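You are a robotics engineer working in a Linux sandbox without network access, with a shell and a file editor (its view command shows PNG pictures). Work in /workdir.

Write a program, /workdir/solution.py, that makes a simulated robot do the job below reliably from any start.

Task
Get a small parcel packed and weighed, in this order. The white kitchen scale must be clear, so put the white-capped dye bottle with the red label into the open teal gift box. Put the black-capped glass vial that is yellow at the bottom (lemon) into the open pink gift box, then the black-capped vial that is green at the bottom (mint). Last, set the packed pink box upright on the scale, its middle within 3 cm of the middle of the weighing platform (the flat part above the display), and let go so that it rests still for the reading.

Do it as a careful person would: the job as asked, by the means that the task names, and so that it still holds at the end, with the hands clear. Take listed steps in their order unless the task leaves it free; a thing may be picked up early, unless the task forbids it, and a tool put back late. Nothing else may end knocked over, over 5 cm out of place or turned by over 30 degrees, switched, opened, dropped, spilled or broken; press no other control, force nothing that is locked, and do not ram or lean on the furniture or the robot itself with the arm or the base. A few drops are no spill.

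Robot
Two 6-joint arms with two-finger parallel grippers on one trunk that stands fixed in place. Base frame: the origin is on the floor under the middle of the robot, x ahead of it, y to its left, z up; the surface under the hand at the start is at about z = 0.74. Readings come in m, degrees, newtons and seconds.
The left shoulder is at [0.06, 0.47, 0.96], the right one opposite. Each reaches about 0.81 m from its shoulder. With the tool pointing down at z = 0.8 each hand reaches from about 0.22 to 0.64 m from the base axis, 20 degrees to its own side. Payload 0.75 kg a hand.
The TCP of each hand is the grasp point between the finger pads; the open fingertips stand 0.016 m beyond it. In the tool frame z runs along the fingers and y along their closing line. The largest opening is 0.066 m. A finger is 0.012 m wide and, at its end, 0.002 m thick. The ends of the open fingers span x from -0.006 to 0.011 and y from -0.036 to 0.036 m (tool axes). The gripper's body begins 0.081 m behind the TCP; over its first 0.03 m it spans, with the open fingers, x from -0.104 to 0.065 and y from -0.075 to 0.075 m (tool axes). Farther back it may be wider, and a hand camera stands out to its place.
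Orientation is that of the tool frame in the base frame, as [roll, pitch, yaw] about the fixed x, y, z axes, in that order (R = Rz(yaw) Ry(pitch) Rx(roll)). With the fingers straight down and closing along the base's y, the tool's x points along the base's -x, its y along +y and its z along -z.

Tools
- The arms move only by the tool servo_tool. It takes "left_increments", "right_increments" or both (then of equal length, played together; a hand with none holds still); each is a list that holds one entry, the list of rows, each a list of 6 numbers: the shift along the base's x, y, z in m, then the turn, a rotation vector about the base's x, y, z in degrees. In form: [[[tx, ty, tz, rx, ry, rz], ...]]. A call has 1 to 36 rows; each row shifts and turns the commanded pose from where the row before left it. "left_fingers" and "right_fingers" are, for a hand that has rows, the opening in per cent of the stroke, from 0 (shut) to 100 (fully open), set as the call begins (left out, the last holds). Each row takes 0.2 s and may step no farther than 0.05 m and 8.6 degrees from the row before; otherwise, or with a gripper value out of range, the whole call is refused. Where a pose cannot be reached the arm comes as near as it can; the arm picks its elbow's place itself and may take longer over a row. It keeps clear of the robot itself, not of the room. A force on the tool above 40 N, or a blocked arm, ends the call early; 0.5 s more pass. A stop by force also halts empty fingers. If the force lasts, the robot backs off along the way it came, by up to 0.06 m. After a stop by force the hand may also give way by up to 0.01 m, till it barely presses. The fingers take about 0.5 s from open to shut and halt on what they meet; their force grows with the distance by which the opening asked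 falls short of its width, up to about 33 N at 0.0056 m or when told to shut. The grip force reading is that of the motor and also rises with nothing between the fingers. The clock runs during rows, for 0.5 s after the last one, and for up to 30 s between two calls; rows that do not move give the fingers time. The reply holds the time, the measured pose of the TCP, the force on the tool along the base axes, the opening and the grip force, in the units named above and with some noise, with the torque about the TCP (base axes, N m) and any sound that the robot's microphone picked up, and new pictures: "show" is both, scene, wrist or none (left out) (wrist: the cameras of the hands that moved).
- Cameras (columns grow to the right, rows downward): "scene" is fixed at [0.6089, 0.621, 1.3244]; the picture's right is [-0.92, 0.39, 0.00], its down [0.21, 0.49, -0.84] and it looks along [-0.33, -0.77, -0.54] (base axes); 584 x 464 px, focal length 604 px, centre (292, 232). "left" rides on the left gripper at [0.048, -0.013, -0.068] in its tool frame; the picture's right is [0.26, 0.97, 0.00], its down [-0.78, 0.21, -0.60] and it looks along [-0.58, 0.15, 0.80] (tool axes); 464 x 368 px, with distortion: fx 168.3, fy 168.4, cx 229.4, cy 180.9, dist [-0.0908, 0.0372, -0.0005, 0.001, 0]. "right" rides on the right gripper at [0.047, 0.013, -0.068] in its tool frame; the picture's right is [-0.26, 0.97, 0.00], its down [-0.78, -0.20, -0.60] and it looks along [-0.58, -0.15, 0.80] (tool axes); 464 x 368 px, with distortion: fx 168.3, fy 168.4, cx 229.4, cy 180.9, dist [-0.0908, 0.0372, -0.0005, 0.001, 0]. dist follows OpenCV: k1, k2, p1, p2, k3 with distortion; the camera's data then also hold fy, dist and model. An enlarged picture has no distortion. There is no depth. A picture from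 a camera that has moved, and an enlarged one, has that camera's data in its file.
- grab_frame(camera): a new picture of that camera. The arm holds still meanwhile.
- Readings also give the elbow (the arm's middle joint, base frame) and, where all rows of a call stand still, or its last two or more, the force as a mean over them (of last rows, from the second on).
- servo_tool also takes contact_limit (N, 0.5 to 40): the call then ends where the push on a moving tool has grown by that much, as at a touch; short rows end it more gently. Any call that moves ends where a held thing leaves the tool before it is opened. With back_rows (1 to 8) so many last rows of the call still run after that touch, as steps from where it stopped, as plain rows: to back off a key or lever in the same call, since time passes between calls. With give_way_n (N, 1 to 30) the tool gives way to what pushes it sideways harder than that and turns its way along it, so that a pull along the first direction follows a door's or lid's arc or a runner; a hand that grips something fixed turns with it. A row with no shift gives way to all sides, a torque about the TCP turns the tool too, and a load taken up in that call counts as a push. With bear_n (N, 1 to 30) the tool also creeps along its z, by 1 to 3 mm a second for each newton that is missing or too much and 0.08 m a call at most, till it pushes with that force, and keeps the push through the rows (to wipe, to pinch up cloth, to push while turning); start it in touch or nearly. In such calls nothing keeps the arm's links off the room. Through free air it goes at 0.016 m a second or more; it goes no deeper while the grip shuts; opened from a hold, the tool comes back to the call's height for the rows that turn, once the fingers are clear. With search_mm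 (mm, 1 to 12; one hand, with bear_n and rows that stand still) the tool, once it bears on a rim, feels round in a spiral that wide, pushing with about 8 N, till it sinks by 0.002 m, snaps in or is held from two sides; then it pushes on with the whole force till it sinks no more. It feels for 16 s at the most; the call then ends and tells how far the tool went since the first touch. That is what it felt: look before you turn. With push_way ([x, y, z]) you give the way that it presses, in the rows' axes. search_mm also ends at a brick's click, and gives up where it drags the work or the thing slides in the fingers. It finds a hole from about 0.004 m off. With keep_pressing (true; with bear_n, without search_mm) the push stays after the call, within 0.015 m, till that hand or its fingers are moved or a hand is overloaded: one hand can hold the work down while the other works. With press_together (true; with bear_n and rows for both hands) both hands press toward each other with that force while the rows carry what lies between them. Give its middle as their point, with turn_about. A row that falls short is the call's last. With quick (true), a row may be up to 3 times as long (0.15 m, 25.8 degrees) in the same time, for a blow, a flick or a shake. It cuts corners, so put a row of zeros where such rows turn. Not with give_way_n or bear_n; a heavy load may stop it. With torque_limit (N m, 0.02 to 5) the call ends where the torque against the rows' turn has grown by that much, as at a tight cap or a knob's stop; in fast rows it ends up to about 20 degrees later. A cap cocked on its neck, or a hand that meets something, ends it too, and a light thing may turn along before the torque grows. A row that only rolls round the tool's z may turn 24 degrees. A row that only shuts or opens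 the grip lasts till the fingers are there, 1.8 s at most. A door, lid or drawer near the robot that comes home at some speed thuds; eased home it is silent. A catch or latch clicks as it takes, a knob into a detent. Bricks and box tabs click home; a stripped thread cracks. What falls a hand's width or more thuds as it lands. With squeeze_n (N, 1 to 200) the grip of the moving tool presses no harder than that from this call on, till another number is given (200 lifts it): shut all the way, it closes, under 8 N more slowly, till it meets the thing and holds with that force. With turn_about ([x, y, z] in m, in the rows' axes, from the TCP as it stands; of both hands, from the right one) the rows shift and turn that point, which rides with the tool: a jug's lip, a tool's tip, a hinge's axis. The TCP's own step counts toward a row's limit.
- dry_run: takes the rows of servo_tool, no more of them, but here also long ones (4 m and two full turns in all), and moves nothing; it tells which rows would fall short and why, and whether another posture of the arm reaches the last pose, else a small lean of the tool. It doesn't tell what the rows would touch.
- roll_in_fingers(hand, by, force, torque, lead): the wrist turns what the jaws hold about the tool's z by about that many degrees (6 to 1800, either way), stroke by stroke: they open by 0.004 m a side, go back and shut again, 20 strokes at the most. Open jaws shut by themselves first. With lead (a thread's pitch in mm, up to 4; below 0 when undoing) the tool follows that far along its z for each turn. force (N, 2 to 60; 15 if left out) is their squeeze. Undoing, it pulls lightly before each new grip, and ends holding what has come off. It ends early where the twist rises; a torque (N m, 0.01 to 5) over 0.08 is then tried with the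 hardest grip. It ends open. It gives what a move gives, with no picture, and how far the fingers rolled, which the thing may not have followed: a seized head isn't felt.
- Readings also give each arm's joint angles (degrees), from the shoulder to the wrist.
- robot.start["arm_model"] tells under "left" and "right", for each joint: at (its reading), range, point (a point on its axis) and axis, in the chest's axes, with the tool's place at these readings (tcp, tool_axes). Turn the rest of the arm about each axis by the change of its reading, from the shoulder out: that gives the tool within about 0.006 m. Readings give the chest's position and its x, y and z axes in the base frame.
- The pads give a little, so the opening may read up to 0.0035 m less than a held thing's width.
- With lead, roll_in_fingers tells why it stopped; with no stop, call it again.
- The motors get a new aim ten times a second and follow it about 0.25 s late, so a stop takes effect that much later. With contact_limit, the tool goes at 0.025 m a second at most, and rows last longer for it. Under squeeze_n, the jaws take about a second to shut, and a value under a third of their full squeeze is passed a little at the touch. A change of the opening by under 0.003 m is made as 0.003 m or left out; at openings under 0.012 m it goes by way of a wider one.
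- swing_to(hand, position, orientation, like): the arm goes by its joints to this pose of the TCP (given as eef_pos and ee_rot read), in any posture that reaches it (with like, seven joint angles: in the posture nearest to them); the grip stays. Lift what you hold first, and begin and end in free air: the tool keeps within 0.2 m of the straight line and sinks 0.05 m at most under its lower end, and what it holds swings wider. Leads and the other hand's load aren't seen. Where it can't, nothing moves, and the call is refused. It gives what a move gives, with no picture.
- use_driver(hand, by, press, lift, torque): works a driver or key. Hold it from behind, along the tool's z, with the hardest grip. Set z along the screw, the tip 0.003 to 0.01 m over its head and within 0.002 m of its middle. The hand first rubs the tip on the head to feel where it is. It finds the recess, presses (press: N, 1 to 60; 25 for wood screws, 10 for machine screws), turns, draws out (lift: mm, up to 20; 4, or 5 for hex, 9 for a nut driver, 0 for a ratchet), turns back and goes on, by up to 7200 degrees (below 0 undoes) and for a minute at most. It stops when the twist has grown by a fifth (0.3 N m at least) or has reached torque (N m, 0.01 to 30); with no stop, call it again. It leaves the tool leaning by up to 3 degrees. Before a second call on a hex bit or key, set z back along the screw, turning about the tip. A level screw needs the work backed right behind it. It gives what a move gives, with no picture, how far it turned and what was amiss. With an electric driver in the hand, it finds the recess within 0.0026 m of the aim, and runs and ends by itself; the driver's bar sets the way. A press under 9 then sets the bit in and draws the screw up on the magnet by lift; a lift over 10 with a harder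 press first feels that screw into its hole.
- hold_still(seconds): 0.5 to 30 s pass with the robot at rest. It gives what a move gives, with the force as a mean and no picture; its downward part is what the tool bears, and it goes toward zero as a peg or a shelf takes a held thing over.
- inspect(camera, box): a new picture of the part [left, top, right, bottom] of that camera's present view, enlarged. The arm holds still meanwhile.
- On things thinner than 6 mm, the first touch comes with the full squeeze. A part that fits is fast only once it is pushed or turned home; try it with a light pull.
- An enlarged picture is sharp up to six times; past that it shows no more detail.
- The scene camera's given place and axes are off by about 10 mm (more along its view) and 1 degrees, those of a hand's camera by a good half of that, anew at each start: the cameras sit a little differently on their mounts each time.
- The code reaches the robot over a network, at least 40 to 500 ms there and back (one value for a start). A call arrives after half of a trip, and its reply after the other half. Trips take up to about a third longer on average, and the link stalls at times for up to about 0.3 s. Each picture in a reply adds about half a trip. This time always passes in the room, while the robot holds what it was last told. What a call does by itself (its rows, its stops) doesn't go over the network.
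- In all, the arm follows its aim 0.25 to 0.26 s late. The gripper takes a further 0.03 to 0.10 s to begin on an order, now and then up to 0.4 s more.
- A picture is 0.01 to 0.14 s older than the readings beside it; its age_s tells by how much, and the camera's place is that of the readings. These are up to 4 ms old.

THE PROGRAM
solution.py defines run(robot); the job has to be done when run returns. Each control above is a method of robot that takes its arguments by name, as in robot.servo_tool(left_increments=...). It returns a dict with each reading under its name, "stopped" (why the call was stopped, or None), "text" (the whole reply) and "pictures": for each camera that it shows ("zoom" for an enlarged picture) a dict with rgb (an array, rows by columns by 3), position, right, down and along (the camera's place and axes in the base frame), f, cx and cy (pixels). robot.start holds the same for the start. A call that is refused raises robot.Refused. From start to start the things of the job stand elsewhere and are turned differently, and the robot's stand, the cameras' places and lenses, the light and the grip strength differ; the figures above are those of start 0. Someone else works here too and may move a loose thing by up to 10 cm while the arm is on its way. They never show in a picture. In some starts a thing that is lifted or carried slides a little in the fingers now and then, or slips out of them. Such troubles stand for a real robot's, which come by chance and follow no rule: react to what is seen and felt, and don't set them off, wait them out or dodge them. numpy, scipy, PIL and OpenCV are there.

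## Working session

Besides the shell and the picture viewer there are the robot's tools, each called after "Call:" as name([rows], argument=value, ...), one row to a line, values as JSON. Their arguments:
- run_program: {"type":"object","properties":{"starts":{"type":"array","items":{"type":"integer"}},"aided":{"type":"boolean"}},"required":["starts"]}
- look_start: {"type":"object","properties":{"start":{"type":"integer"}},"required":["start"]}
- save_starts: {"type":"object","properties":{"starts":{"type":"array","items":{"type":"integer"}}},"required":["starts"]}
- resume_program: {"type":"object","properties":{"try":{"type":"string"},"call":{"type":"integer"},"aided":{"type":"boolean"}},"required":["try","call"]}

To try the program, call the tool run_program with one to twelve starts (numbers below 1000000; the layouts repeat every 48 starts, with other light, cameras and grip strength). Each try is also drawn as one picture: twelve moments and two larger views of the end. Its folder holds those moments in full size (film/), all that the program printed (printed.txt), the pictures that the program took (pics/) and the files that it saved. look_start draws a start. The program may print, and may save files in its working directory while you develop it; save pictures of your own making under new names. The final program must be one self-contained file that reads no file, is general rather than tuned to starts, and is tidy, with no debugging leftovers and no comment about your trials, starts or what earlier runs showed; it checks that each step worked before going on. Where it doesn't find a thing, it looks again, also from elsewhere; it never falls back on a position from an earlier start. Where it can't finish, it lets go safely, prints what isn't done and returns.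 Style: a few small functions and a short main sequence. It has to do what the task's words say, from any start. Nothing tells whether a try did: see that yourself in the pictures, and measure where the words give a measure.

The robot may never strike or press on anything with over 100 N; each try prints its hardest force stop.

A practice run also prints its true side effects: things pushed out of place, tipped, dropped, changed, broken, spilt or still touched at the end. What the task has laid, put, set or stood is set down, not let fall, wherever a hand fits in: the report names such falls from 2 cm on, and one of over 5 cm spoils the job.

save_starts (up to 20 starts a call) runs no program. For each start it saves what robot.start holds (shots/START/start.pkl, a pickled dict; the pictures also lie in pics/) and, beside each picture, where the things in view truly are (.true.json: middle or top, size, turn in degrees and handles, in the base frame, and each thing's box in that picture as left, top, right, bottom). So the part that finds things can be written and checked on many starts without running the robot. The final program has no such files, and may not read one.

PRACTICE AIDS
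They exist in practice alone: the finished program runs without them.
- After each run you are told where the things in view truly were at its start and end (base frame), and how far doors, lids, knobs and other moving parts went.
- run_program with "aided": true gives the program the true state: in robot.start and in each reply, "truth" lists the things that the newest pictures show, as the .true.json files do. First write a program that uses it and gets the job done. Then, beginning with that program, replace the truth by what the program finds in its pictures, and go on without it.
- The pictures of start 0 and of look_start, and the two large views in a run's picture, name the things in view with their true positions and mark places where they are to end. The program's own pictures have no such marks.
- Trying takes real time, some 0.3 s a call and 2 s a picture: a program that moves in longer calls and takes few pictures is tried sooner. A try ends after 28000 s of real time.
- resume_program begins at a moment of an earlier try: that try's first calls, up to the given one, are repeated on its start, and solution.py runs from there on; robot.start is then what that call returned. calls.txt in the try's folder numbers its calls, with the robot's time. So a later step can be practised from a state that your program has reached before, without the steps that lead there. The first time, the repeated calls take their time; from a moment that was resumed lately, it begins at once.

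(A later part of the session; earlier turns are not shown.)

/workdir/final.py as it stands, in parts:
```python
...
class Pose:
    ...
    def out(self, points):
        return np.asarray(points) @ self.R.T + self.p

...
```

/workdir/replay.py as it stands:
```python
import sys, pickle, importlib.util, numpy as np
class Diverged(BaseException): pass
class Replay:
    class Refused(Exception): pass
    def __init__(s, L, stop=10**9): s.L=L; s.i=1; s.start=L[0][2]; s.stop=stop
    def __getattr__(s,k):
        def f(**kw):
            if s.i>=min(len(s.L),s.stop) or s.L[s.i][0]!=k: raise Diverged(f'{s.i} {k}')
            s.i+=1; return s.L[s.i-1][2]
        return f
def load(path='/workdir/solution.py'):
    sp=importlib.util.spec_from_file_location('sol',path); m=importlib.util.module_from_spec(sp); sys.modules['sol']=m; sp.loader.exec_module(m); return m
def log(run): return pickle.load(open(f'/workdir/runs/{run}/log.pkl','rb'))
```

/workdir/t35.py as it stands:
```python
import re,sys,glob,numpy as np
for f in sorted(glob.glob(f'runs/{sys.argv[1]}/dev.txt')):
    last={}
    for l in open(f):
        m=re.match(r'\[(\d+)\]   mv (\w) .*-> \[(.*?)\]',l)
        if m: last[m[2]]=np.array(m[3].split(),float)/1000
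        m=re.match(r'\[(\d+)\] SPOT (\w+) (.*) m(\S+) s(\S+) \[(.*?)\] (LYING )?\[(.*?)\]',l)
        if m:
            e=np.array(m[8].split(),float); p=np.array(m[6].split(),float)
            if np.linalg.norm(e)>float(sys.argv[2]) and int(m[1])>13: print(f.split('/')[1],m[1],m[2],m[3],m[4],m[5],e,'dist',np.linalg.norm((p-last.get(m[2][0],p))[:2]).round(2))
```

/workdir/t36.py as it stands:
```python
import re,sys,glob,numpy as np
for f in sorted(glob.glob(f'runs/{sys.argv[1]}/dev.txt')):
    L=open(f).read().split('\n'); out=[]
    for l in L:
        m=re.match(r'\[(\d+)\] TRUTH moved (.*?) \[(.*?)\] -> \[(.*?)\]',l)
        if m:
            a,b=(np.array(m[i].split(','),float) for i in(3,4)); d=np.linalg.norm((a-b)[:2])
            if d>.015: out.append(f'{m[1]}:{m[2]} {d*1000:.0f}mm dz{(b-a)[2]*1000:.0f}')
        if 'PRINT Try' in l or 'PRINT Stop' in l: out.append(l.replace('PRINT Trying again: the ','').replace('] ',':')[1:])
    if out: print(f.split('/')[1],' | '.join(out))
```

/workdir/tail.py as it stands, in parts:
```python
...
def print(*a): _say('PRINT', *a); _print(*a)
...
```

View /workdir/v/w.png

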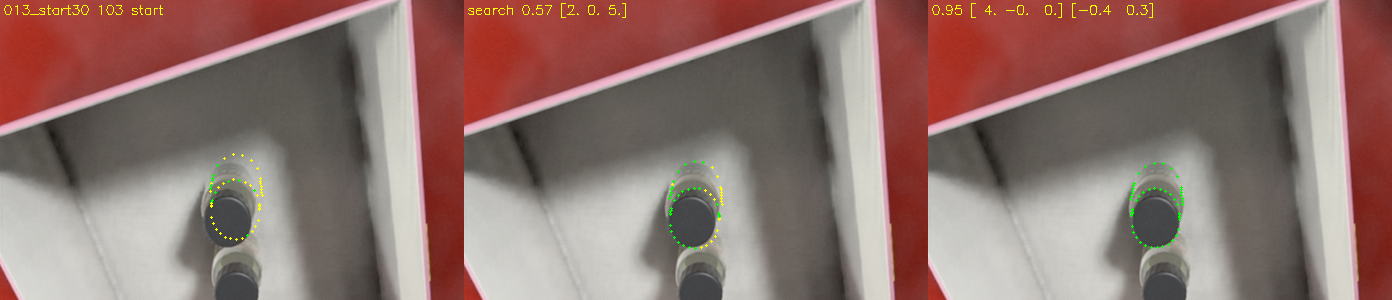

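Call:
run_program(starts=[42,43,44,45,46,47,48,49,50,51,52,53], aided=true)

```text
start 42: the program ran to its end; ended at 232 s after 136 calls; force stops 0; side effects: none; picture: runs/014_start42/film.png
truly, at the start (base frame, m): red dye bottle middle [0.358, 0.15, 0.792], turned -90.0 degrees; gift box middle [0.546, 0.213, 0.788], turned 169.0 degrees; lemon scent vial middle [0.48, 0.02, 0.768], turned -90.0 degrees; gift box middle [0.321, -0.025, 0.788], turned 92.0 degrees; mint scent vial middle [0.42, -0.23, 0.768], turned -90.0 degrees; kitchen scale pan top [0.358, 0.15, 0.758], turned -90.0 degrees; red dye lid middle [0.358, 0.15, 0.833], turned to -0.0 degrees (shut 0.0, open 165.0); bottle cap middle [0.358, 0.15, 0.823], turned -90.0 degrees; vial cap middle [0.42, -0.23, 0.793], turned -90.0 degrees; vial cap middle [0.48, 0.02, 0.793], turned -90.0 degrees; kitchen scale middle [0.34, 0.15, 0.749], turned -90.0 degrees; kitchen scale tare button middle [0.254, 0.095, 0.759], slid to -0.0 (shut 0.0, open 0.002); spare cup middle [0.53, -0.26, 0.763], turned -90.0 degrees; stir stick middle [0.59, -0.14, 0.741], turned 70.0 degrees; spare cup middle [0.515, -0.36, 0.763], turned -90.0 degrees
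truly, at the end (base frame, m): red dye bottle middle [0.531, 0.215, 0.778], turned -61.0 degrees; gift box middle [0.546, 0.213, 0.788], turned 169.0 degrees; lemon scent vial middle [0.351, 0.151, 0.79], turned -130.0 degrees; gift box middle [0.361, 0.149, 0.806], turned 91.0 degrees; mint scent vial middle [0.383, 0.158, 0.79], turned -84.0 degrees; kitchen scale pan top [0.358, 0.15, 0.758], turned -90.0 degrees; vial cap middle [0.351, 0.151, 0.815], turned -130.0 degrees; vial cap middle [0.383, 0.158, 0.815], turned -84.0 degrees; kitchen scale middle [0.34, 0.15, 0.749], turned -90.0 degrees; kitchen scale tare button middle [0.254, 0.095, 0.759], slid to -0.0 (shut 0.0, open 0.002); measuring jug middle [0.515, -0.525, 0.812], turned -90.0 degrees; spare cup middle [0.515, -0.36, 0.763], turned -90.0 degrees; red dye lid middle [0.531, 0.215, 0.819], turned to -0.0 degrees (shut 0.0, open 165.0); bottle cap middle [0.531, 0.215, 0.809], turned -61.0 degrees; spare cup middle [0.53, -0.26, 0.763], turned -90.0 degrees
truly, parts that move: red dye lid turns from 0 (shut) to 165 (open) degrees: -0 at the start, -0 to -0 on the way, -0 at the end; kitchen scale tare button slides from 0 (shut) to 2 (open) mm: -0 at the start, -0 to -0 on the way, -0 at the end; mould lid turns from 0 (shut) to 172 (open) degrees: -0 at the start, -0 to -0 on the way, -0 at the end
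The parcel is packed and stands on the scale.

start 43: the program ran to its end; ended at 196 s after 143 calls; force stops 0; side effects: none; picture: runs/014_start43/film.png
truly, at the start (base frame, m): red dye bottle middle [0.308, 0.2, 0.792], turned -90.0 degrees; gift box middle [0.536, 0.252, 0.788], turned -13.0 degrees; lemon scent vial middle [0.43, 0.07, 0.768], turned -90.0 degrees; gift box middle [0.346, -0.074, 0.788], turned -89.0 degrees; mint scent vial middle [0.37, -0.18, 0.768], turned -90.0 degrees; kitchen scale pan top [0.308, 0.2, 0.758], turned -90.0 degrees; red dye lid middle [0.308, 0.2, 0.833], turned to -0.0 degrees (shut 0.0, open 165.0); bottle cap middle [0.308, 0.2, 0.823], turned -90.0 degrees; vial cap middle [0.37, -0.18, 0.793], turned -90.0 degrees; vial cap middle [0.43, 0.07, 0.793], turned -90.0 degrees; kitchen scale middle [0.29, 0.2, 0.749], turned -90.0 degrees; kitchen scale tare button middle [0.204, 0.145, 0.759], slid to -0.0 (shut 0.0, open 0.002); spare cup middle [0.48, -0.21, 0.763], turned -90.0 degrees; stir stick middle [0.54, -0.09, 0.741], turned 70.0 degrees; spare cup middle [0.465, -0.31, 0.763], turned -90.0 degrees
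truly, at the end (base frame, m): red dye bottle middle [0.524, 0.254, 0.778], turned -61.0 degrees; gift box middle [0.536, 0.252, 0.788], turned -13.0 degrees; lemon scent vial middle [0.304, 0.203, 0.79], turned -152.0 degrees; gift box middle [0.307, 0.198, 0.806], turned -88.0 degrees; mint scent vial middle [0.345, 0.208, 0.79], turned -151.0 degrees; kitchen scale pan top [0.308, 0.2, 0.758], turned -90.0 degrees; vial cap middle [0.304, 0.203, 0.815], turned -152.0 degrees; vial cap middle [0.345, 0.208, 0.815], turned -151.0 degrees; kitchen scale middle [0.29, 0.2, 0.749], turned -90.0 degrees; measuring jug middle [0.465, -0.475, 0.812], turned -90.0 degrees; kitchen scale tare button middle [0.204, 0.145, 0.759], slid to -0.0 (shut 0.0, open 0.002); red dye lid middle [0.524, 0.254, 0.819], turned to -0.0 degrees (shut 0.0, open 165.0); bottle cap middle [0.524, 0.254, 0.809], turned -61.0 degrees; spare cup middle [0.48, -0.21, 0.763], turned -90.0 degrees
truly, parts that move: red dye lid turns from 0 (shut) to 165 (open) degrees: -0 at the start, -0 to 0.3 on the way, -0 at the end; kitchen scale tare button slides from 0 (shut) to 2 (open) mm: -0 at the start, -0 to -0 on the way, -0 at the end; mould lid turns from 0 (shut) to 172 (open) degrees: -0 at the start, -0 to -0 on the way, -0 at the end
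The parcel is packed and stands on the scale.

start 44: the program ran to its end; ended at 174 s after 146 calls; force stops 0; side effects: none; picture: runs/014_start44/film.png
truly, at the start (base frame, m): red dye bottle middle [0.408, 0.1, 0.792], turned -90.0 degrees; gift box middle [0.627, 0.128, 0.788], turned 76.0 degrees; lemon scent vial middle [0.53, -0.03, 0.768], turned -90.0 degrees; gift box middle [0.395, -0.167, 0.788], turned -66.0 degrees; mint scent vial middle [0.47, -0.28, 0.768], turned -90.0 degrees; kitchen scale pan top [0.408, 0.1, 0.758], turned -90.0 degrees; red dye lid middle [0.408, 0.1, 0.833], turned to -0.0 degrees (shut 0.0, open 165.0); bottle cap middle [0.408, 0.1, 0.823], turned -90.0 degrees; kitchen scale tare button middle [0.304, 0.045, 0.759], slid to -0.0 (shut 0.0, open 0.002); kitchen scale middle [0.39, 0.1, 0.749], turned -90.0 degrees; vial cap middle [0.53, -0.03, 0.793], turned -90.0 degrees; vial cap middle [0.47, -0.28, 0.793], turned -90.0 degrees
truly, at the end (base frame, m): red dye bottle middle [0.624, 0.137, 0.778], turned -19.0 degrees; gift box middle [0.627, 0.128, 0.788], turned 76.0 degrees; lemon scent vial middle [0.404, 0.135, 0.79], turned -39.0 degrees; gift box middle [0.409, 0.101, 0.806], turned -5.0 degrees; mint scent vial middle [0.41, 0.087, 0.79], turned -29.0 degrees; kitchen scale pan top [0.408, 0.1, 0.758], turned -90.0 degrees; vial cap middle [0.404, 0.135, 0.815], turned -39.0 degrees; vial cap middle [0.41, 0.087, 0.815], turned -29.0 degrees; kitchen scale middle [0.39, 0.1, 0.749], turned -90.0 degrees; spare cup middle [0.565, -0.41, 0.763], turned -90.0 degrees; kitchen scale tare button middle [0.304, 0.045, 0.759], slid to -0.0 (shut 0.0, open 0.002); measuring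 jug middle [0.565, -0.575, 0.812], turned -90.0 degrees
truly, parts that move: red dye lid turns from 0 (shut) to 165 (open) degrees: -0 at the start, -0 to -0 on the way, -0 at the end; kitchen scale tare button slides from 0 (shut) to 2 (open) mm: -0 at the start, -0 to -0 on the way, -0 at the end; mould lid turns from 0 (shut) to 172 (open) degrees: -0 at the start, -0 to -0 on the way, -0 at the end
The parcel is packed and stands on the scale.

start 45: the program ran to its end; ended at 179 s after 148 calls; force stops 0; side effects: none; picture: runs/014_start45/film.png
truly, at the start (base frame, m): red dye bottle middle [0.408, 0.1, 0.792], turned -90.0 degrees; gift box middle [0.618, 0.106, 0.788], turned 125.0 degrees; lemon scent vial middle [0.53, -0.03, 0.768], turned -90.0 degrees; gift box middle [0.345, -0.132, 0.788], turned -84.0 degrees; mint scent vial middle [0.47, -0.28, 0.768], turned -90.0 degrees; kitchen scale pan top [0.408, 0.1, 0.758], turned -90.0 degrees; red dye lid middle [0.408, 0.1, 0.833], turned to -0.0 degrees (shut 0.0, open 165.0); bottle cap middle [0.408, 0.1, 0.823], turned -90.0 degrees; kitchen scale tare button middle [0.304, 0.045, 0.759], slid to -0.0 (shut 0.0, open 0.002); kitchen scale middle [0.39, 0.1, 0.749], turned -90.0 degrees; vial cap middle [0.47, -0.28, 0.793], turned -90.0 degrees; vial cap middle [0.53, -0.03, 0.793], turned -90.0 degrees; spare cup middle [0.58, -0.31, 0.763], turned -90.0 degrees
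truly, at the end (base frame, m): red dye bottle middle [0.611, 0.096, 0.778], turned -50.0 degrees; gift box middle [0.618, 0.106, 0.788], turned 125.0 degrees; lemon scent vial middle [0.424, 0.119, 0.79], turned 38.0 degrees; gift box middle [0.416, 0.1, 0.806], turned -4.0 degrees; mint scent vial middle [0.416, 0.079, 0.79], turned -21.0 degrees; kitchen scale pan top [0.408, 0.1, 0.758], turned -90.0 degrees; vial cap middle [0.424, 0.119, 0.815], turned 38.0 degrees; vial cap middle [0.416, 0.079, 0.815], turned -21.0 degrees; kitchen scale middle [0.39, 0.1, 0.749], turned -90.0 degrees; kitchen scale tare button middle [0.304, 0.045, 0.759], slid to -0.0 (shut 0.0, open 0.002); spare cup middle [0.565, -0.41, 0.763], turned -90.0 degrees
truly, parts that move: red dye lid turns from 0 (shut) to 165 (open) degrees: -0 at the start, -0 to -0 on the way, -0 at the end; kitchen scale tare button slides from 0 (shut) to 2 (open) mm: -0 at the start, -0 to -0 on the way, -0 at the end; mould lid turns from 0 (shut) to 172 (open) degrees: -0 at the start, -0 to -0 on the way, -0 at the end
The parcel is packed and stands on the scale.

start 46: the program ran to its end; ended at 170 s after 146 calls; force stops 0; side effects: none; picture: runs/014_start46/film.png
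truly, at the start (base frame, m): red dye bottle middle [0.308, 0.1, 0.792], turned -90.0 degrees; gift box middle [0.521, 0.107, 0.788], turned 169.0 degrees; lemon scent vial middle [0.43, -0.03, 0.768], turned -90.0 degrees; gift box middle [0.291, -0.113, 0.788], turned 46.0 degrees; mint scent vial middle [0.37, -0.28, 0.768], turned -90.0 degrees; kitchen scale pan top [0.308, 0.1, 0.758], turned -90.0 degrees; red dye lid middle [0.308, 0.1, 0.833], turned to -0.0 degrees (shut 0.0, open 165.0); bottle cap middle [0.308, 0.1, 0.823], turned -90.0 degrees; vial cap middle [0.37, -0.28, 0.793], turned -90.0 degrees; vial cap middle [0.43, -0.03, 0.793], turned -90.0 degrees; kitchen scale middle [0.29, 0.1, 0.749], turned -90.0 degrees; kitchen scale tare button middle [0.204, 0.045, 0.759], slid to -0.0 (shut 0.0, open 0.002); spare cup middle [0.48, -0.31, 0.763], turned -90.0 degrees; stir stick middle [0.54, -0.19, 0.741], turned 70.0 degrees; spare cup middle [0.465, -0.41, 0.763], turned -90.0 degrees; mould lid middle [0.682, -0.111, 0.774], turned to -0.0 degrees (shut 0.0, open 172.0)
truly, at the end (base frame, m): red dye bottle middle [0.51, 0.108, 0.778], turned -70.0 degrees; gift box middle [0.521, 0.107, 0.788], turned 169.0 degrees; lemon scent vial middle [0.336, 0.092, 0.79], turned -130.0 degrees; gift box middle [0.309, 0.095, 0.806], turned 6.0 degrees; mint scent vial middle [0.296, 0.09, 0.79], turned -115.0 degrees; kitchen scale pan top [0.308, 0.1, 0.758], turned -90.0 degrees; spare cup middle [0.465, -0.41, 0.763], turned -90.0 degrees; vial cap middle [0.296, 0.09, 0.815], turned -115.0 degrees; measuring jug middle [0.465, -0.575, 0.812], turned -90.0 degrees; vial cap middle [0.336, 0.092, 0.815], turned -130.0 degrees; spare cup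 middle [0.48, -0.31, 0.763], turned -90.0 degrees; kitchen scale middle [0.29, 0.1, 0.749], turned -90.0 degrees; kitchen scale tare button middle [0.204, 0.045, 0.759], slid to -0.0 (shut 0.0, open 0.002)
truly, parts that move: red dye lid turns from 0 (shut) to 165 (open) degrees: -0 at the start, -0 to -0 on the way, -0 at the end; kitchen scale tare button slides from 0 (shut) to 2 (open) mm: -0 at the start, -0 to -0 on the way, -0 at the end; mould lid turns from 0 (shut) to 172 (open) degrees: -0 at the start, -0 to -0 on the way, -0 at the end
The parcel is packed and stands on the scale.

start 47: the program ran to its end; ended at 200 s after 142 calls; force stops 0; side effects: none; picture: runs/014_start47/film.png
truly, at the start (base frame, m): red dye bottle middle [0.358, 0.15, 0.792], turned -90.0 degrees; gift box middle [0.565, 0.183, 0.788], turned 153.0 degrees; lemon scent vial middle [0.48, 0.02, 0.768], turned -90.0 degrees; gift box middle [0.28, -0.102, 0.788], turned -110.0 degrees; mint scent vial middle [0.42, -0.23, 0.768], turned -90.0 degrees; kitchen scale pan top [0.358, 0.15, 0.758], turned -90.0 degrees; red dye lid middle [0.358, 0.15, 0.833], turned to -0.0 degrees (shut 0.0, open 165.0); bottle cap middle [0.358, 0.15, 0.823], turned -90.0 degrees; vial cap middle [0.42, -0.23, 0.793], turned -90.0 degrees; kitchen scale middle [0.34, 0.15, 0.749], turned -90.0 degrees; kitchen scale tare button middle [0.254, 0.095, 0.759], slid to -0.0 (shut 0.0, open 0.002); vial cap middle [0.48, 0.02, 0.793], turned -90.0 degrees; spare cup middle [0.53, -0.26, 0.763], turned -90.0 degrees
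truly, at the end (base frame, m): red dye bottle middle [0.546, 0.193, 0.778], turned -71.0 degrees; gift box middle [0.565, 0.183, 0.788], turned 153.0 degrees; lemon scent vial middle [0.36, 0.155, 0.79], turned -130.0 degrees; gift box middle [0.367, 0.155, 0.806], turned -90.0 degrees; mint scent vial middle [0.376, 0.192, 0.79], turned -21.0 degrees; kitchen scale pan top [0.358, 0.15, 0.758], turned -90.0 degrees; vial cap middle [0.376, 0.192, 0.815], turned -21.0 degrees; vial cap middle [0.36, 0.155, 0.815], turned -130.0 degrees; kitchen scale middle [0.34, 0.15, 0.749], turned -90.0 degrees; kitchen scale tare button middle [0.254, 0.095, 0.759], slid to -0.0 (shut 0.0, open 0.002); measuring jug middle [0.515, -0.525, 0.812], turned -90.0 degrees; spare cup middle [0.515, -0.36, 0.763], turned -90.0 degrees; spare cup middle [0.53, -0.26, 0.763], turned -90.0 degrees; red dye lid middle [0.546, 0.193, 0.819], turned to -0.0 degrees (shut 0.0, open 165.0); bottle cap middle [0.546, 0.193, 0.809], turned -71.0 degrees
truly, parts that move: red dye lid turns from 0 (shut) to 165 (open) degrees: -0 at the start, -0 to -0 on the way, -0 at the end; kitchen scale tare button slides from 0 (shut) to 2 (open) mm: -0 at the start, -0 to -0 on the way, -0 at the end; mould lid turns from 0 (shut) to 172 (open) degrees: -0 at the start, -0 to -0 on the way, -0 at the end
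The parcel is packed and stands on the scale.

start 48: the program ran to its end; ended at 191 s after 139 calls; force stops 0; side effects: none; picture: runs/014_start48/film.png
truly, at the start (base frame, m): red dye bottle middle [0.358, 0.15, 0.792], turned -90.0 degrees; gift box middle [0.58, 0.144, 0.788], turned -103.0 degrees; lemon scent vial middle [0.48, 0.02, 0.768], turned -90.0 degrees; gift box middle [0.34, -0.099, 0.788], turned 73.0 degrees; mint scent vial middle [0.42, -0.23, 0.768], turned -90.0 degrees; kitchen scale pan top [0.358, 0.15, 0.758], turned -90.0 degrees; red dye lid middle [0.358, 0.15, 0.833], turned to -0.0 degrees (shut 0.0, open 165.0); bottle cap middle [0.358, 0.15, 0.823], turned -90.0 degrees; vial cap middle [0.42, -0.23, 0.793], turned -90.0 degrees; vial cap middle [0.48, 0.02, 0.793], turned -90.0 degrees; kitchen scale middle [0.34, 0.15, 0.749], turned -90.0 degrees; kitchen scale tare button middle [0.254, 0.095, 0.759], slid to -0.0 (shut 0.0, open 0.002); spare cup middle [0.53, -0.26, 0.763], turned -90.0 degrees; stir stick middle [0.59, -0.14, 0.741], turned 70.0 degrees; spare cup middle [0.515, -0.36, 0.763], turned -90.0 degrees
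truly, at the end (base frame, m): red dye bottle middle [0.567, 0.147, 0.778], turned -90.0 degrees; gift box middle [0.58, 0.144, 0.788], turned -103.0 degrees; lemon scent vial middle [0.348, 0.154, 0.79], turned -141.0 degrees; gift box middle [0.36, 0.148, 0.806], turned 94.0 degrees; mint scent vial middle [0.382, 0.161, 0.79], turned -149.0 degrees; kitchen scale pan top [0.358, 0.15, 0.758], turned -90.0 degrees; vial cap middle [0.348, 0.154, 0.815], turned -141.0 degrees; vial cap middle [0.382, 0.161, 0.815], turned -149.0 degrees; kitchen scale middle [0.34, 0.15, 0.749], turned -90.0 degrees; kitchen scale tare button middle [0.254, 0.095, 0.759], slid to -0.0 (shut 0.0, open 0.002); measuring jug middle [0.515, -0.525, 0.812], turned -90.0 degrees; spare cup middle [0.515, -0.36, 0.763], turned -90.0 degrees; spare cup middle [0.53, -0.26, 0.763], turned -90.0 degrees
truly, parts that move: red dye lid turns from 0 (shut) to 165 (open) degrees: -0 at the start, -0 to -0 on the way, -0 at the end; kitchen scale tare button slides from 0 (shut) to 2 (open) mm: -0 at the start, -0 to -0 on the way, -0 at the end; mould lid turns from 0 (shut) to 172 (open) degrees: -0 at the start, -0 to -0 on the way, -0 at the end
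The parcel is packed and stands on the scale.

start 49: the program ran to its end; ended at 198 s after 146 calls; force stops 0; side effects: none; picture: runs/014_start49/film.png
truly, at the start (base frame, m): red dye bottle middle [0.358, 0.15, 0.792], turned -90.0 degrees; gift box middle [0.561, 0.242, 0.788], turned -14.0 degrees; lemon scent vial middle [0.48, 0.02, 0.768], turned -90.0 degrees; gift box middle [0.331, -0.12, 0.788], turned -96.0 degrees; mint scent vial middle [0.42, -0.23, 0.768], turned -90.0 degrees; kitchen scale pan top [0.358, 0.15, 0.758], turned -90.0 degrees; red dye lid middle [0.358, 0.15, 0.833], turned to -0.0 degrees (shut 0.0, open 165.0); bottle cap middle [0.358, 0.15, 0.823], turned -90.0 degrees; vial cap middle [0.42, -0.23, 0.793], turned -90.0 degrees; vial cap middle [0.48, 0.02, 0.793], turned -90.0 degrees; kitchen scale middle [0.34, 0.15, 0.749], turned -90.0 degrees; kitchen scale tare button middle [0.254, 0.095, 0.759], slid to -0.0 (shut 0.0, open 0.002); spare cup middle [0.53, -0.26, 0.763], turned -90.0 degrees; stir stick middle [0.59, -0.14, 0.741], turned 70.0 degrees; spare cup middle [0.515, -0.36, 0.763], turned -90.0 degrees
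truly, at the end (base frame, m): red dye bottle middle [0.546, 0.244, 0.778], turned -60.0 degrees; gift box middle [0.561, 0.242, 0.788], turned -14.0 degrees; lemon scent vial middle [0.355, 0.165, 0.79], turned -51.0 degrees; gift box middle [0.361, 0.141, 0.806], turned -6.0 degrees; mint scent vial middle [0.358, 0.122, 0.79], turned 39.0 degrees; kitchen scale pan top [0.358, 0.15, 0.758], turned -90.0 degrees; vial cap middle [0.355, 0.165, 0.815], turned -51.0 degrees; vial cap middle [0.358, 0.122, 0.815], turned 39.0 degrees; kitchen scale middle [0.34, 0.15, 0.749], turned -90.0 degrees; kitchen scale tare button middle [0.254, 0.095, 0.759], slid to -0.0 (shut 0.0, open 0.002); measuring jug middle [0.515, -0.525, 0.812], turned -90.0 degrees; spare cup middle [0.515, -0.36, 0.763], turned -90.0 degrees; red dye lid middle [0.545, 0.244, 0.819], turned to -0.0 degrees (shut 0.0, open 165.0); bottle cap middle [0.546, 0.244, 0.809], turned -60.0 degrees; spare cup middle [0.53, -0.26, 0.763], turned -90.0 degrees
truly, parts that move: red dye lid turns from 0 (shut) to 165 (open) degrees: -0 at the start, -0 to 0.1 on the way, -0 at the end; kitchen scale tare button slides from 0 (shut) to 2 (open) mm: -0 at the start, -0 to -0 on the way, -0 at the end; mould lid turns from 0 (shut) to 172 (open) degrees: -0 at the start, -0 to -0 on the way, -0 at the end
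The parcel is packed and stands on the scale.

start 50: the program ran to its end; ended at 190 s after 132 calls; force stops 0; side effects: none; picture: runs/014_start50/film.png
truly, at the start (base frame, m): red dye bottle middle [0.358, 0.15, 0.792], turned -90.0 degrees; gift box middle [0.538, 0.247, 0.788], turned 1.0 degrees; lemon scent vial middle [0.48, 0.02, 0.768], turned -90.0 degrees; gift box middle [0.292, -0.126, 0.788], turned 102.0 degrees; mint scent vial middle [0.42, -0.23, 0.768], turned -90.0 degrees; kitchen scale pan top [0.358, 0.15, 0.758], turned -90.0 degrees; red dye lid middle [0.358, 0.15, 0.833], turned to -0.0 degrees (shut 0.0, open 165.0); bottle cap middle [0.358, 0.15, 0.823], turned -90.0 degrees; kitchen scale middle [0.34, 0.15, 0.749], turned -90.0 degrees; kitchen scale tare button middle [0.254, 0.095, 0.759], slid to -0.0 (shut 0.0, open 0.002); vial cap middle [0.48, 0.02, 0.793], turned -90.0 degrees; vial cap middle [0.42, -0.23, 0.793], turned -90.0 degrees; spare cup middle [0.53, -0.26, 0.763], turned -90.0 degrees; stir stick middle [0.59, -0.14, 0.741], turned 70.0 degrees; spare cup middle [0.515, -0.36, 0.763], turned -90.0 degrees
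truly, at the end (base frame, m): red dye bottle middle [0.525, 0.24, 0.778], turned -54.0 degrees; gift box middle [0.538, 0.247, 0.788], turned 1.0 degrees; lemon scent vial middle [0.355, 0.124, 0.79], turned -40.0 degrees; gift box middle [0.361, 0.136, 0.806], turned 170.0 degrees; mint scent vial middle [0.377, 0.157, 0.79], turned -40.0 degrees; kitchen scale pan top [0.358, 0.15, 0.758], turned -90.0 degrees; vial cap middle [0.377, 0.157, 0.815], turned -40.0 degrees; vial cap middle [0.355, 0.124, 0.815], turned -40.0 degrees; kitchen scale middle [0.34, 0.15, 0.749], turned -90.0 degrees; kitchen scale tare button middle [0.254, 0.095, 0.759], slid to -0.0 (shut 0.0, open 0.002); measuring jug middle [0.515, -0.525, 0.812], turned -90.0 degrees; red dye lid middle [0.525, 0.239, 0.819], turned to -0.0 degrees (shut 0.0, open 165.0); bottle cap middle [0.525, 0.24, 0.809], turned -54.0 degrees; spare cup middle [0.515, -0.36, 0.763], turned -90.0 degrees; spare cup middle [0.53, -0.26, 0.763], turned -90.0 degrees
truly, parts that move: red dye lid turns from 0 (shut) to 165 (open) degrees: -0 at the start, -0 to 0.2 on the way, -0 at the end; kitchen scale tare button slides from 0 (shut) to 2 (open) mm: -0 at the start, -0 to -0 on the way, -0 at the end; mould lid turns from 0 (shut) to 172 (open) degrees: -0 at the start, -0 to -0 on the way, -0 at the end
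The parcel is packed and stands on the scale.

start 51: the program ran to its end; ended at 170 s after 139 calls; force stops 0; side effects: none; picture: runs/014_start51/film.png
truly, at the start (base frame, m): red dye bottle middle [0.358, 0.15, 0.792], turned -90.0 degrees; gift box middle [0.55, 0.212, 0.788], turned -15.0 degrees; lemon scent vial middle [0.48, 0.02, 0.768], turned -90.0 degrees; gift box middle [0.329, -0.024, 0.788], turned -8.0 degrees; mint scent vial middle [0.42, -0.23, 0.768], turned -90.0 degrees; kitchen scale pan top [0.358, 0.15, 0.758], turned -90.0 degrees; red dye lid middle [0.358, 0.15, 0.833], turned to -0.0 degrees (shut 0.0, open 165.0); bottle cap middle [0.358, 0.15, 0.823], turned -90.0 degrees; vial cap middle [0.42, -0.23, 0.793], turned -90.0 degrees; kitchen scale middle [0.34, 0.15, 0.749], turned -90.0 degrees; kitchen scale tare button middle [0.254, 0.095, 0.759], slid to -0.0 (shut 0.0, open 0.002); vial cap middle [0.48, 0.02, 0.793], turned -90.0 degrees; spare cup middle [0.53, -0.26, 0.763], turned -90.0 degrees; stir stick middle [0.59, -0.14, 0.741], turned 70.0 degrees; spare cup middle [0.515, -0.36, 0.763], turned -90.0 degrees
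truly, at the end (base frame, m): red dye bottle middle [0.534, 0.212, 0.778], turned -68.0 degrees; gift box middle [0.55, 0.212, 0.788], turned -15.0 degrees; lemon scent vial middle [0.363, 0.11, 0.79], turned -120.0 degrees; gift box middle [0.359, 0.148, 0.806], turned 2.0 degrees; mint scent vial middle [0.359, 0.165, 0.79], turned -40.0 degrees; kitchen scale pan top [0.358, 0.15, 0.758], turned -90.0 degrees; vial cap middle [0.359, 0.165, 0.815], turned -40.0 degrees; vial cap middle [0.363, 0.11, 0.815], turned -120.0 degrees; kitchen scale middle [0.34, 0.15, 0.749], turned -90.0 degrees; kitchen scale tare button middle [0.254, 0.095, 0.759], slid to -0.0 (shut 0.0, open 0.002); measuring jug middle [0.515, -0.525, 0.812], turned -90.0 degrees; spare cup middle [0.515, -0.36, 0.763], turned -90.0 degrees; red dye lid middle [0.533, 0.211, 0.819], turned to -0.0 degrees (shut 0.0, open 165.0); bottle cap middle [0.534, 0.212, 0.809], turned -68.0 degrees; spare cup middle [0.53, -0.26, 0.763], turned -90.0 degrees
truly, parts that move: red dye lid turns from 0 (shut) to 165 (open) degrees: -0 at the start, -0 to -0 on the way, -0 at the end; kitchen scale tare button slides from 0 (shut) to 2 (open) mm: -0 at the start, -0 to -0 on the way, -0 at the end; mould lid turns from 0 (shut) to 172 (open) degrees: -0 at the start, -0 to -0 on the way, -0 at the end
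The parcel is packed and stands on the scale.

start 52: the program ran to its end; ended at 225 s after 138 calls; force stops 0; side effects: none; picture: runs/014_start52/film.png
truly, at the start (base frame, m): red dye bottle middle [0.358, 0.15, 0.792], turned -90.0 degrees; gift box middle [0.573, 0.248, 0.788], turned 65.0 degrees; lemon scent vial middle [0.48, 0.02, 0.768], turned -90.0 degrees; gift box middle [0.353, -0.114, 0.788], turned 32.0 degrees; mint scent vial middle [0.42, -0.23, 0.768], turned -90.0 degrees; kitchen scale pan top [0.358, 0.15, 0.758], turned -90.0 degrees; red dye lid middle [0.358, 0.15, 0.833], turned to -0.0 degrees (shut 0.0, open 165.0); bottle cap middle [0.358, 0.15, 0.823], turned -90.0 degrees; vial cap middle [0.42, -0.23, 0.793], turned -90.0 degrees; kitchen scale middle [0.34, 0.15, 0.749], turned -90.0 degrees; vial cap middle [0.48, 0.02, 0.793], turned -90.0 degrees; kitchen scale tare button middle [0.254, 0.095, 0.759], slid to -0.0 (shut 0.0, open 0.002); spare cup middle [0.53, -0.26, 0.763], turned -90.0 degrees; stir stick middle [0.59, -0.14, 0.741], turned 70.0 degrees; glass mixing bowl middle [0.785, 0.335, 0.783], turned -90.0 degrees
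truly, at the end (base frame, m): red dye bottle middle [0.56, 0.255, 0.778], turned -70.0 degrees; gift box middle [0.573, 0.248, 0.788], turned 65.0 degrees; lemon scent vial middle [0.374, 0.142, 0.79], turned -129.0 degrees; gift box middle [0.364, 0.142, 0.806], turned 4.0 degrees; mint scent vial middle [0.339, 0.149, 0.79], turned -118.0 degrees; kitchen scale pan top [0.358, 0.15, 0.758], turned -90.0 degrees; vial cap middle [0.339, 0.149, 0.815], turned -118.0 degrees; vial cap middle [0.374, 0.142, 0.815], turned -129.0 degrees; kitchen scale middle [0.34, 0.15, 0.749], turned -90.0 degrees; kitchen scale tare button middle [0.254, 0.095, 0.759], slid to -0.0 (shut 0.0, open 0.002); measuring jug middle [0.515, -0.525, 0.812], turned -90.0 degrees; spare cup middle [0.515, -0.36, 0.763], turned -90.0 degrees; red dye lid middle [0.56, 0.255, 0.819], turned to -0.0 degrees (shut 0.0, open 165.0); bottle cap middle [0.56, 0.255, 0.809], turned -70.0 degrees; spare cup middle [0.53, -0.26, 0.763], turned -90.0 degrees
truly, parts that move: red dye lid turns from 0 (shut) to 165 (open) degrees: -0 at the start, -0 to 0.2 on the way, -0 at the end; kitchen scale tare button slides from 0 (shut) to 2 (open) mm: -0 at the start, -0 to -0 on the way, -0 at the end; mould lid turns from 0 (shut) to 172 (open) degrees: -0 at the start, -0 to -0 on the way, -0 at the end
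The parcel is packed and stands on the scale.

start 53: the program ran to its end; ended at 186 s after 141 calls; force stops 0; side effects: none; picture: runs/014_start53/film.png
truly, at the start (base frame, m): red dye bottle middle [0.358, 0.15, 0.792], turned -90.0 degrees; gift box middle [0.573, 0.238, 0.788], turned 72.0 degrees; lemon scent vial middle [0.48, 0.02, 0.768], turned -90.0 degrees; gift box middle [0.364, -0.092, 0.788], turned 48.0 degrees; mint scent vial middle [0.42, -0.23, 0.768], turned -90.0 degrees; kitchen scale pan top [0.358, 0.15, 0.758], turned -90.0 degrees; red dye lid middle [0.358, 0.15, 0.833], turned to -0.0 degrees (shut 0.0, open 165.0); bottle cap middle [0.358, 0.15, 0.823], turned -90.0 degrees; kitchen scale middle [0.34, 0.15, 0.749], turned -90.0 degrees; kitchen scale tare button middle [0.254, 0.095, 0.759], slid to -0.0 (shut 0.0, open 0.002); vial cap middle [0.48, 0.02, 0.793], turned -90.0 degrees; vial cap middle [0.42, -0.23, 0.793], turned -90.0 degrees; spare cup middle [0.53, -0.26, 0.763], turned -90.0 degrees
truly, at the end (base frame, m): red dye bottle middle [0.559, 0.244, 0.778], turned -60.0 degrees; gift box middle [0.573, 0.238, 0.788], turned 72.0 degrees; lemon scent vial middle [0.371, 0.145, 0.79], turned -127.0 degrees; gift box middle [0.36, 0.143, 0.806], turned 8.0 degrees; mint scent vial middle [0.335, 0.14, 0.79], turned -130.0 degrees; kitchen scale pan top [0.358, 0.15, 0.758], turned -90.0 degrees; vial cap middle [0.335, 0.14, 0.815], turned -130.0 degrees; vial cap middle [0.371, 0.145, 0.815], turned -127.0 degrees; kitchen scale middle [0.34, 0.15, 0.749], turned -90.0 degrees; measuring jug middle [0.515, -0.525, 0.812], turned -90.0 degrees; spare cup middle [0.515, -0.36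, 0.763], turned -90.0 degrees; red dye lid middle [0.558, 0.243, 0.819], turned to -0.0 degrees (shut 0.0, open 165.0); bottle cap middle [0.559, 0.244, 0.809], turned -60.0 degrees; spare cup middle [0.53, -0.26, 0.763], turned -90.0 degrees
truly, parts that move: red dye lid turns from 0 (shut) to 165 (open) degrees: -0 at the start, -0 to 0.2 on the way, -0 at the end; kitchen scale tare button slides from 0 (shut) to 2 (open) mm: -0 at the start, -0 to -0 on the way, -0 at the end; mould lid turns from 0 (shut) to 172 (open) degrees: -0 at the start, -0 to -0 on the way, -0 at the end
The parcel is packed and stands on the scale.
```

```bash
cd /workdir; python3 t35.py '014*' 14; echo; python3 t36.py '014*' | head -40; for d in runs/014*; do echo -n "$d "; grep WALL $d/dev.txt | cut -c1-220; done
```

```text
014_start43 15 left teal box 0.81 0.43 [ -4. -14.  -1.] dist 0.23
014_start43 20 left teal box 0.82 0.38 [ -2. -16.  -4.] dist 0.23
014_start43 23 left scale 0.97 0.61 [ -2. -13.  -6.] dist 0.02
014_start43 46 left pink box 0.92 0.57 [ -5. -17.   3.] dist 0.18
014_start43 46 left teal box 0.85 0.84 [  3. -19.  -8.] dist 0.22
014_start43 47 left lemon vial 0.98 1.00 [ -1. -20.  -3.] dist 0.06
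014_start43 50 left teal box 0.68 0.55 [ -2. -20.  -9.] dist 0.21
014_start43 50 left lemon vial 1.00 1.00 [ -4. -18.  -5.] dist 0.01
014_start43 52 left lemon vial 0.96 1.00 [ -6. -17.  -3.] dist 0.0
014_start43 58 left pink box 0.95 0.90 [ -6. -10.  -9.] dist 0.06
014_start43 60 left pink box 0.97 0.64 [ -7. -13.  -7.] dist 0.01
014_start43 72 left pink box 0.95 0.96 [ -6. -12.  -7.] dist 0.07
014_start43 73 left lemon vial 0.97 1.00 [ -6. -16. -11.] dist 0.07
014_start43 114 left pink box 0.96 0.90 [ -6. -12.  -7.] dist 0.06
014_start43 118 left pink box 0.85 0.90 [ -6. -12.  -9.] dist 0.06
014_start43 120 left pink box 0.74 0.76 [ -6. -12.  -6.] dist 0.06
014_start43 142 left pink box 0.78 0.81 [  1. -12.  -8.] dist 0.07
014_start44 116 right pink box 0.83 0.83 [ 4. 15.  3.] dist 0.09
014_start44 121 right pink box 0.87 0.43 [ 3. 14. -0.] dist 0.06
014_start45 47 right teal box 0.84 0.60 [-13.  10.   1.] dist 0.24
014_start45 55 right teal box 0.71 0.51 [-11.   9.  -2.] dist 0.16
014_start45 61 right pink box 0.96 0.76 [ 9. 10.  7.] dist 0.09
014_start45 117 right pink box 0.92 0.90 [10.  9.  6.] dist 0.09
014_start49 61 right pink box 0.90 0.80 [11. -9.  3.] dist 0.05
014_start49 77 right pink box 0.86 0.72 [ 10. -10.   2.] dist 0.03
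014_start49 78 right lemon vial 0.97 1.00 [13. -9. -2.] dist 0.06
014_start52 15 left teal box 0.78 0.67 [ 12. -12.  -1.] dist 0.25
014_start52 19 left teal box 0.76 0.60 [ 11. -13.  -1.] dist 0.24
014_start52 22 left teal box 0.77 0.35 [  9. -16.  -1.] dist 0.24
014_start52 44 left teal box 0.73 1.00 [12. -9.  6.] dist 0.25

runs/014_start42 [137] WALL {'servo_tool': 209.25836539268494, 'grab_frame': 29.123518228530884, 'inspect': 13.415864706039429} 21.771793188
runs/014_start43 [144] WALL {'servo_tool': 181.3193781375885, 'grab_frame': 26.684930086135864, 'inspect': 10.217757225036621} 20.61822336
runs/014_start44 [147] WALL {'servo_tool': 168.11140489578247, 'grab_frame': 23.437196016311646, 'inspect': 9.20912218093872} 20.055971859
runs/014_start45 [149] WALL {'servo_tool': 175.71603393554688, 'grab_frame': 24.538723945617676, 'inspect': 7.9410576820373535} 21.093633536
runs/014_start46 [147] WALL {'servo_tool': 159.15392994880676, 'grab_frame': 24.223575353622437, 'inspect': 10.048264741897583} 17.987579695
runs/014_start47 [143] WALL {'servo_tool': 187.38349294662476, 'grab_frame': 29.060263633728027, 'inspect': 20.619625091552734} 21.294372197
runs/014_start48 [140] WALL {'servo_tool': 178.7545177936554, 'grab_frame': 23.88523817062378, 'inspect': 10.871785163879395} 22.773507623
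runs/014_start49 [147] WALL {'servo_tool': 195.01967072486877, 'grab_frame': 23.469998121261597, 'inspect': 7.844965696334839} 20.082799297
runs/014_start50 [133] WALL {'servo_tool': 177.2338147163391, 'grab_frame': 26.70274329185486, 'inspect': 11.588519811630249} 18.342147935
runs/014_start51 [140] WALL {'servo_tool': 164.64573454856873, 'grab_frame': 23.914305448532104, 'inspect': 9.13305115699768} 16.845200702
runs/014_start52 [139] WALL {'servo_tool': 185.29515385627747, 'grab_frame': 32.227893590927124, 'inspect': 12.590296030044556} 20.187195511
runs/014_start53 [142] WALL {'servo_tool': 168.20042395591736, 'grab_frame': 26.984920501708984, 'inspect': 8.578466653823853} 19.787217259
```

```bash
cd /workdir && cat t29.py; python3 t29.py 014_start50 014_start47 014_start49 014_start52 013_start29
```

```text
import sys,re,numpy as np
from replay import log
for run in sys.argv[1:]:
    L=log(run); T=open(f'runs/{run}/dev.txt').read().split('\n')
    g=[l for l in T if 'GRIP pink' in l][-1]; i=int(g[1:g.index(']')]); t=[l for l in T if 'TOUCH pink' in l][-1]; j=int(t[1:t.index(']')])
    h='left' if 'left_increments' in L[i-1][1] else 'right'
    def box(k,ref):
        b=[t for t in L[k][2]['truth'] if t['name']=='gift box']; return min(b,key=lambda t:np.linalg.norm(np.array(t['centre'])-ref))
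    def rel(k):
        from scipy.spatial.transform import Rotation as Ro
        r=L[k][2]; p=np.array(r[h+'_eef_pos']); b=box(k,p); R=Ro.from_euler('xyz',r[h+'_ee_rot'],degrees=True).as_matrix(); y=R[:,1]*[1,1,0]; y/=np.linalg.norm(y); x=np.cross(y,[0,0,1]); d=np.array(b['centre'])-p
        return (np.array([d@x,d@y,d[2]])*1000).round(0),b['tilt']
    spots=[l for l in T if 'SPOT' in l and 'pink' in l and int(l[1:l.index(']')])<i][-1]
    sc=[l for l in T if 'SPOT' in l and 'scale m' in l and int(l[1:l.index(']')])<j][-2:]
    pan=[t for t in L[0][2]['truth'] if 'pan' in t['name']][0]['top']
    print(run,h,'end off',((np.array(box(j,pan)['centre'])-pan)*1000).round(0)[:2],'| grip',*rel(i-1),'lift',*rel(i),'carried',*rel(i+1),'down',*rel(j-1),'free',*rel(j)); print('   ',spots,'|',g,'|',t); print('   ',*sc)
014_start50 left end off [  3. -14.] | grip [  9.  56. -48.] 0 lift [  7.  58. -48.] 2 carried [  9.  53. -48.] 5 down [  4.  53. -48.] 0 free [  6.  52. -41.] 0
    [109] SPOT left pink box m0.86 s0.47 [ 0.296 -0.118  0.745] [5. 9. 6.] | [111] GRIP pink box 0.002 [ 3.6 -1.4  8.3] | [128] TOUCH pink box [ 2.5 -1.   3.9]
    [101] SPOT left scale m0.93 s0.57 [0.338 0.149 0.744] [-2. -1.  4.] [116] SPOT scene scale m1.00 s0.33 [0.341 0.151 0.742] [1. 1. 2.]
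014_start47 left end off [9. 5.] | grip [  2. -56. -44.] 0 lift [  0. -54. -47.] 3 carried [  3. -59. -44.] 2 down [  3. -58. -44.] 0 free [  4. -57. -44.] 0
    [119] SPOT left pink box m0.78 s0.36 [ 0.274 -0.109  0.74 ] [-6. -7.  1.] | [122] GRIP pink box 0.0019 [1.9 0.6 6.6] | [138] TOUCH pink box [ 2.4 -0.3  2.1]
    [111] SPOT left scale m0.96 s0.41 [0.342 0.147 0.738] [ 1. -3. -2.] [126] SPOT scene scale m0.92 s0.83 [0.343 0.143 0.739] [ 4. -7. -1.]
014_start49 left end off [ 3. -9.] | grip [ -4.  63. -46.] 0 lift [ -6.  62. -48.] 3 carried [  6.  69. -36.] 7 down [  3.  65. -40.] 0 free [  2.  66. -42.] 0
    [119] SPOT left pink box m0.80 s0.47 [ 0.332 -0.126  0.746] [ 1. -6.  6.] | [122] GRIP pink box 0.002 [0.4 0.3 4.9] | [142] TOUCH pink box [ 3.8 -2.5  1.1]
    [109] SPOT left scale m0.92 s0.57 [0.338 0.144 0.74 ] [-2. -6.  0.] [127] SPOT scene scale m1.00 s0.58 [0.334 0.142 0.741] [-6. -8.  1.]
014_start52 left end off [ 6. -8.] | grip [  3. -59. -38.] 0 lift [  2. -61. -39.] 1 carried [  6. -59. -37.] 6 down [  3. -59. -37.] 0 free [  4. -58. -33.] 0
    [113] SPOT left pink box m0.90 s0.38 [ 0.349 -0.114  0.737] [-5. -0. -2.] | [116] GRIP pink box 0.002 [ 3.  -1.4  6.2] | [134] TOUCH pink box [ 0.7 -2.9 -3.5]
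    [103] SPOT scene scale m0.97 s0.95 [0.341 0.149 0.742] [ 2. -1.  2.] [121] SPOT scene scale m0.99 s0.71 [0.342 0.148 0.743] [ 3. -3.  3.]
013_start29 left end off [12.  4.] | grip [  4. -62. -38.] 0 lift [  4. -65. -38.] 1 carried [  4. -58. -43.] 4 down [  1. -60. -42.] 0 free [  2. -59. -37.] 0
    [115] SPOT scene pink box m0.92 s0.60 [ 0.286 -0.09   0.743] [8. 6. 3.] | [117] GRIP pink box 0.0023 [4.2 0.7 8.6] | [134] TOUCH pink box [ 1.7  0.2 -0.9]
    [106] SPOT left scale m0.84 s0.75 [0.344 0.154 0.741] [4. 4. 1.] [121] SPOT scene scale m1.00 s0.41 [0.35  0.155 0.742] [10.  5.  2.]
```

```bash
cd /workdir && cat > t37.py <<'E'
import glob,pickle,sys,numpy as np
for f in sorted(glob.glob(f'runs/{sys.argv[1]}/log.pkl')):
    try: L=pickle.load(open(f,'rb'))
    except Exception as e: print(f,'ERR'); continue
    known=[]; out=[]
    first={}
    for i,it in enumerate(L):
        r=it[2]
        T=r.get('truth') or []
        for t in T:
            if 'centre' not in t or any(w in t['name'] for w in('cap','lid','button')): continue
            c=np.array(t['centre']); n=t['name']
            if n=='gift box': n='teal' if (c[0]>.45 and c[1]>0.02) else 'pink'
            if n=='spare cup': continue
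            near=min(np.linalg.norm((np.array(r[h+'_eef_pos'])-c)) for h in('left','right')) if 'left_eef_pos' in r else 9
            if n in first and first[n] is not None:
                d=np.linalg.norm((c-first[n])[:2])
                if d>.008:
                    out.append(f'{i}:{n} {d*1000:.0f}mm near{near:.2f}') if near>.1 else None
                    first[n]=None
                elif c[2]-first[n][2]>.01: first[n]=None
            elif n not in first: first[n]=c
    if out: print(f.split('/')[1],out)
E
python3 t37.py '*'
```

```text
Traceback (most recent call last):
  File "/workdir/t37.py", line 8, in <module>
    r=it[2]
      ~~^^^
IndexError: tuple index out of range
```

```bash
cd /workdir && sed -i 's/r=it\[2\]/r=it[-1]/' t37.py && python3 t37.py '*' 2>&1 | tail -30
```

```text
004_start4 ['16:pink 53mm near0.18']
005_start1 ['28:pink 47mm near0.21']
011_start10 ['90:mint scent vial 39mm near0.17']
011_start4 ['88:mint scent vial 9mm near0.13']
012_start11 ['55:lemon scent vial 31mm near0.15', '109:mint scent vial 14mm near0.15']
012_start12 ['56:lemon scent vial 11mm near0.12']
012_start16 ['23:red dye bottle 25mm near0.18']
013_start32 ['54:lemon scent vial 36mm near0.18']
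```

```bash
cd /workdir && python3 - <<'E'
import pickle,numpy as np
for run,a,b in(('004_start4',10,19),('005_start1',22,31)):
    L=pickle.load(open(f'runs/{run}/log.pkl','rb')); print(run)
    for i in range(a,b):
        r=L[i][-1]
        pk=[t for t in r.get('truth') or [] if t['name']=='gift box']
        print(i,L[i][0],r.get('left_eef_pos'),r.get('right_eef_pos'),r.get('stopped'),[(t['centre'],t.get('turn_deg',t.get('turn'))) for t in pk])
E
ls runs/004_start4 runs/005_start1
```

```text
004_start4
10 left [0.548, 0.2009, 0.9036] [0.2488, -0.3512, 1.0058] None [([0.573, 0.248, 0.788], None), ([0.353, -0.114, 0.788], None)]
11 left [0.3499, -0.0754, 0.9192] [0.2487, -0.3513, 1.0059] None [([0.573, 0.248, 0.788], None), ([0.353, -0.114, 0.788], None)]
12 left [0.3504, 0.1493, 0.9418] [0.2486, -0.3511, 1.0056] None [([0.573, 0.248, 0.788], None), ([0.353, -0.114, 0.788], None)]
13 zoom None None None [([0.573, 0.248, 0.788], None), ([0.353, -0.114, 0.788], None)]
14 left [0.2511, 0.3497, 1.0035] [0.2486, -0.3511, 1.0057] None [([0.573, 0.248, 0.788], None), ([0.353, -0.114, 0.788], None)]
15 right [0.2503, 0.3501, 1.0031] [0.4168, -0.232, 0.9548] None [([0.573, 0.248, 0.788], None), ([0.353, -0.114, 0.788], None)]
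16 right [0.2501, 0.3504, 1.0029] [0.4187, -0.2297, 0.869] None [([0.573, 0.248, 0.788], None), ([0.301, -0.122, 0.788], None)]
17 right [0.2498, 0.3506, 1.0028] [0.4195, -0.2314, 0.9144] None [([0.573, 0.248, 0.788], None), ([0.301, -0.122, 0.788], None)]
18 right [0.2497, 0.3508, 1.0028] [0.3396, -0.1044, 0.9239] None [([0.573, 0.248, 0.788], None), ([0.301, -0.122, 0.788], None)]
005_start1
22 left [0.4779, 0.0227, 0.9329] [0.1991, -0.4009, 1.0051] None [([0.561, 0.242, 0.788], None), ([0.331, -0.12, 0.788], None)]
23 left [0.4979, 0.0411, 0.9355] [0.1991, -0.4009, 1.0052] None [([0.561, 0.242, 0.788], None), ([0.331, -0.12, 0.788], None)]
24 left [0.4794, 0.0228, 0.9362] [0.199, -0.4009, 1.0052] None [([0.561, 0.242, 0.788], None), ([0.331, -0.12, 0.788], None)]
25 left [0.4595, 0.0018, 0.9421] [0.199, -0.4009, 1.0052] None [([0.561, 0.242, 0.788], None), ([0.331, -0.12, 0.788], None)]
26 left [0.4797, 0.0202, 0.9424] [0.199, -0.4009, 1.0052] None [([0.561, 0.242, 0.788], None), ([0.331, -0.12, 0.788], None)]
27 right [0.48, 0.0204, 0.9429] [0.4173, -0.234, 0.9639] None [([0.561, 0.242, 0.788], None), ([0.331, -0.12, 0.788], None)]
28 right [0.4803, 0.0203, 0.9431] [0.4205, -0.2316, 0.8872] None [([0.561, 0.242, 0.788], None), ([0.302, -0.083, 0.788], None)]
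29 right [0.4803, 0.0204, 0.9432] [0.4195, -0.2324, 0.8373] None [([0.561, 0.242, 0.788], None), ([0.283, -0.06, 0.788], None)]
30 zoom None None None [([0.561, 0.242, 0.788], None), ([0.283, -0.06, 0.788], None)]
runs/004_start4:
calls.txt
film
film.png
log.pkl
pics
printed.txt
solution.py

runs/005_start1:
calls.txt
film
film.png
log.pkl
pics
printed.txt
solution.py
```

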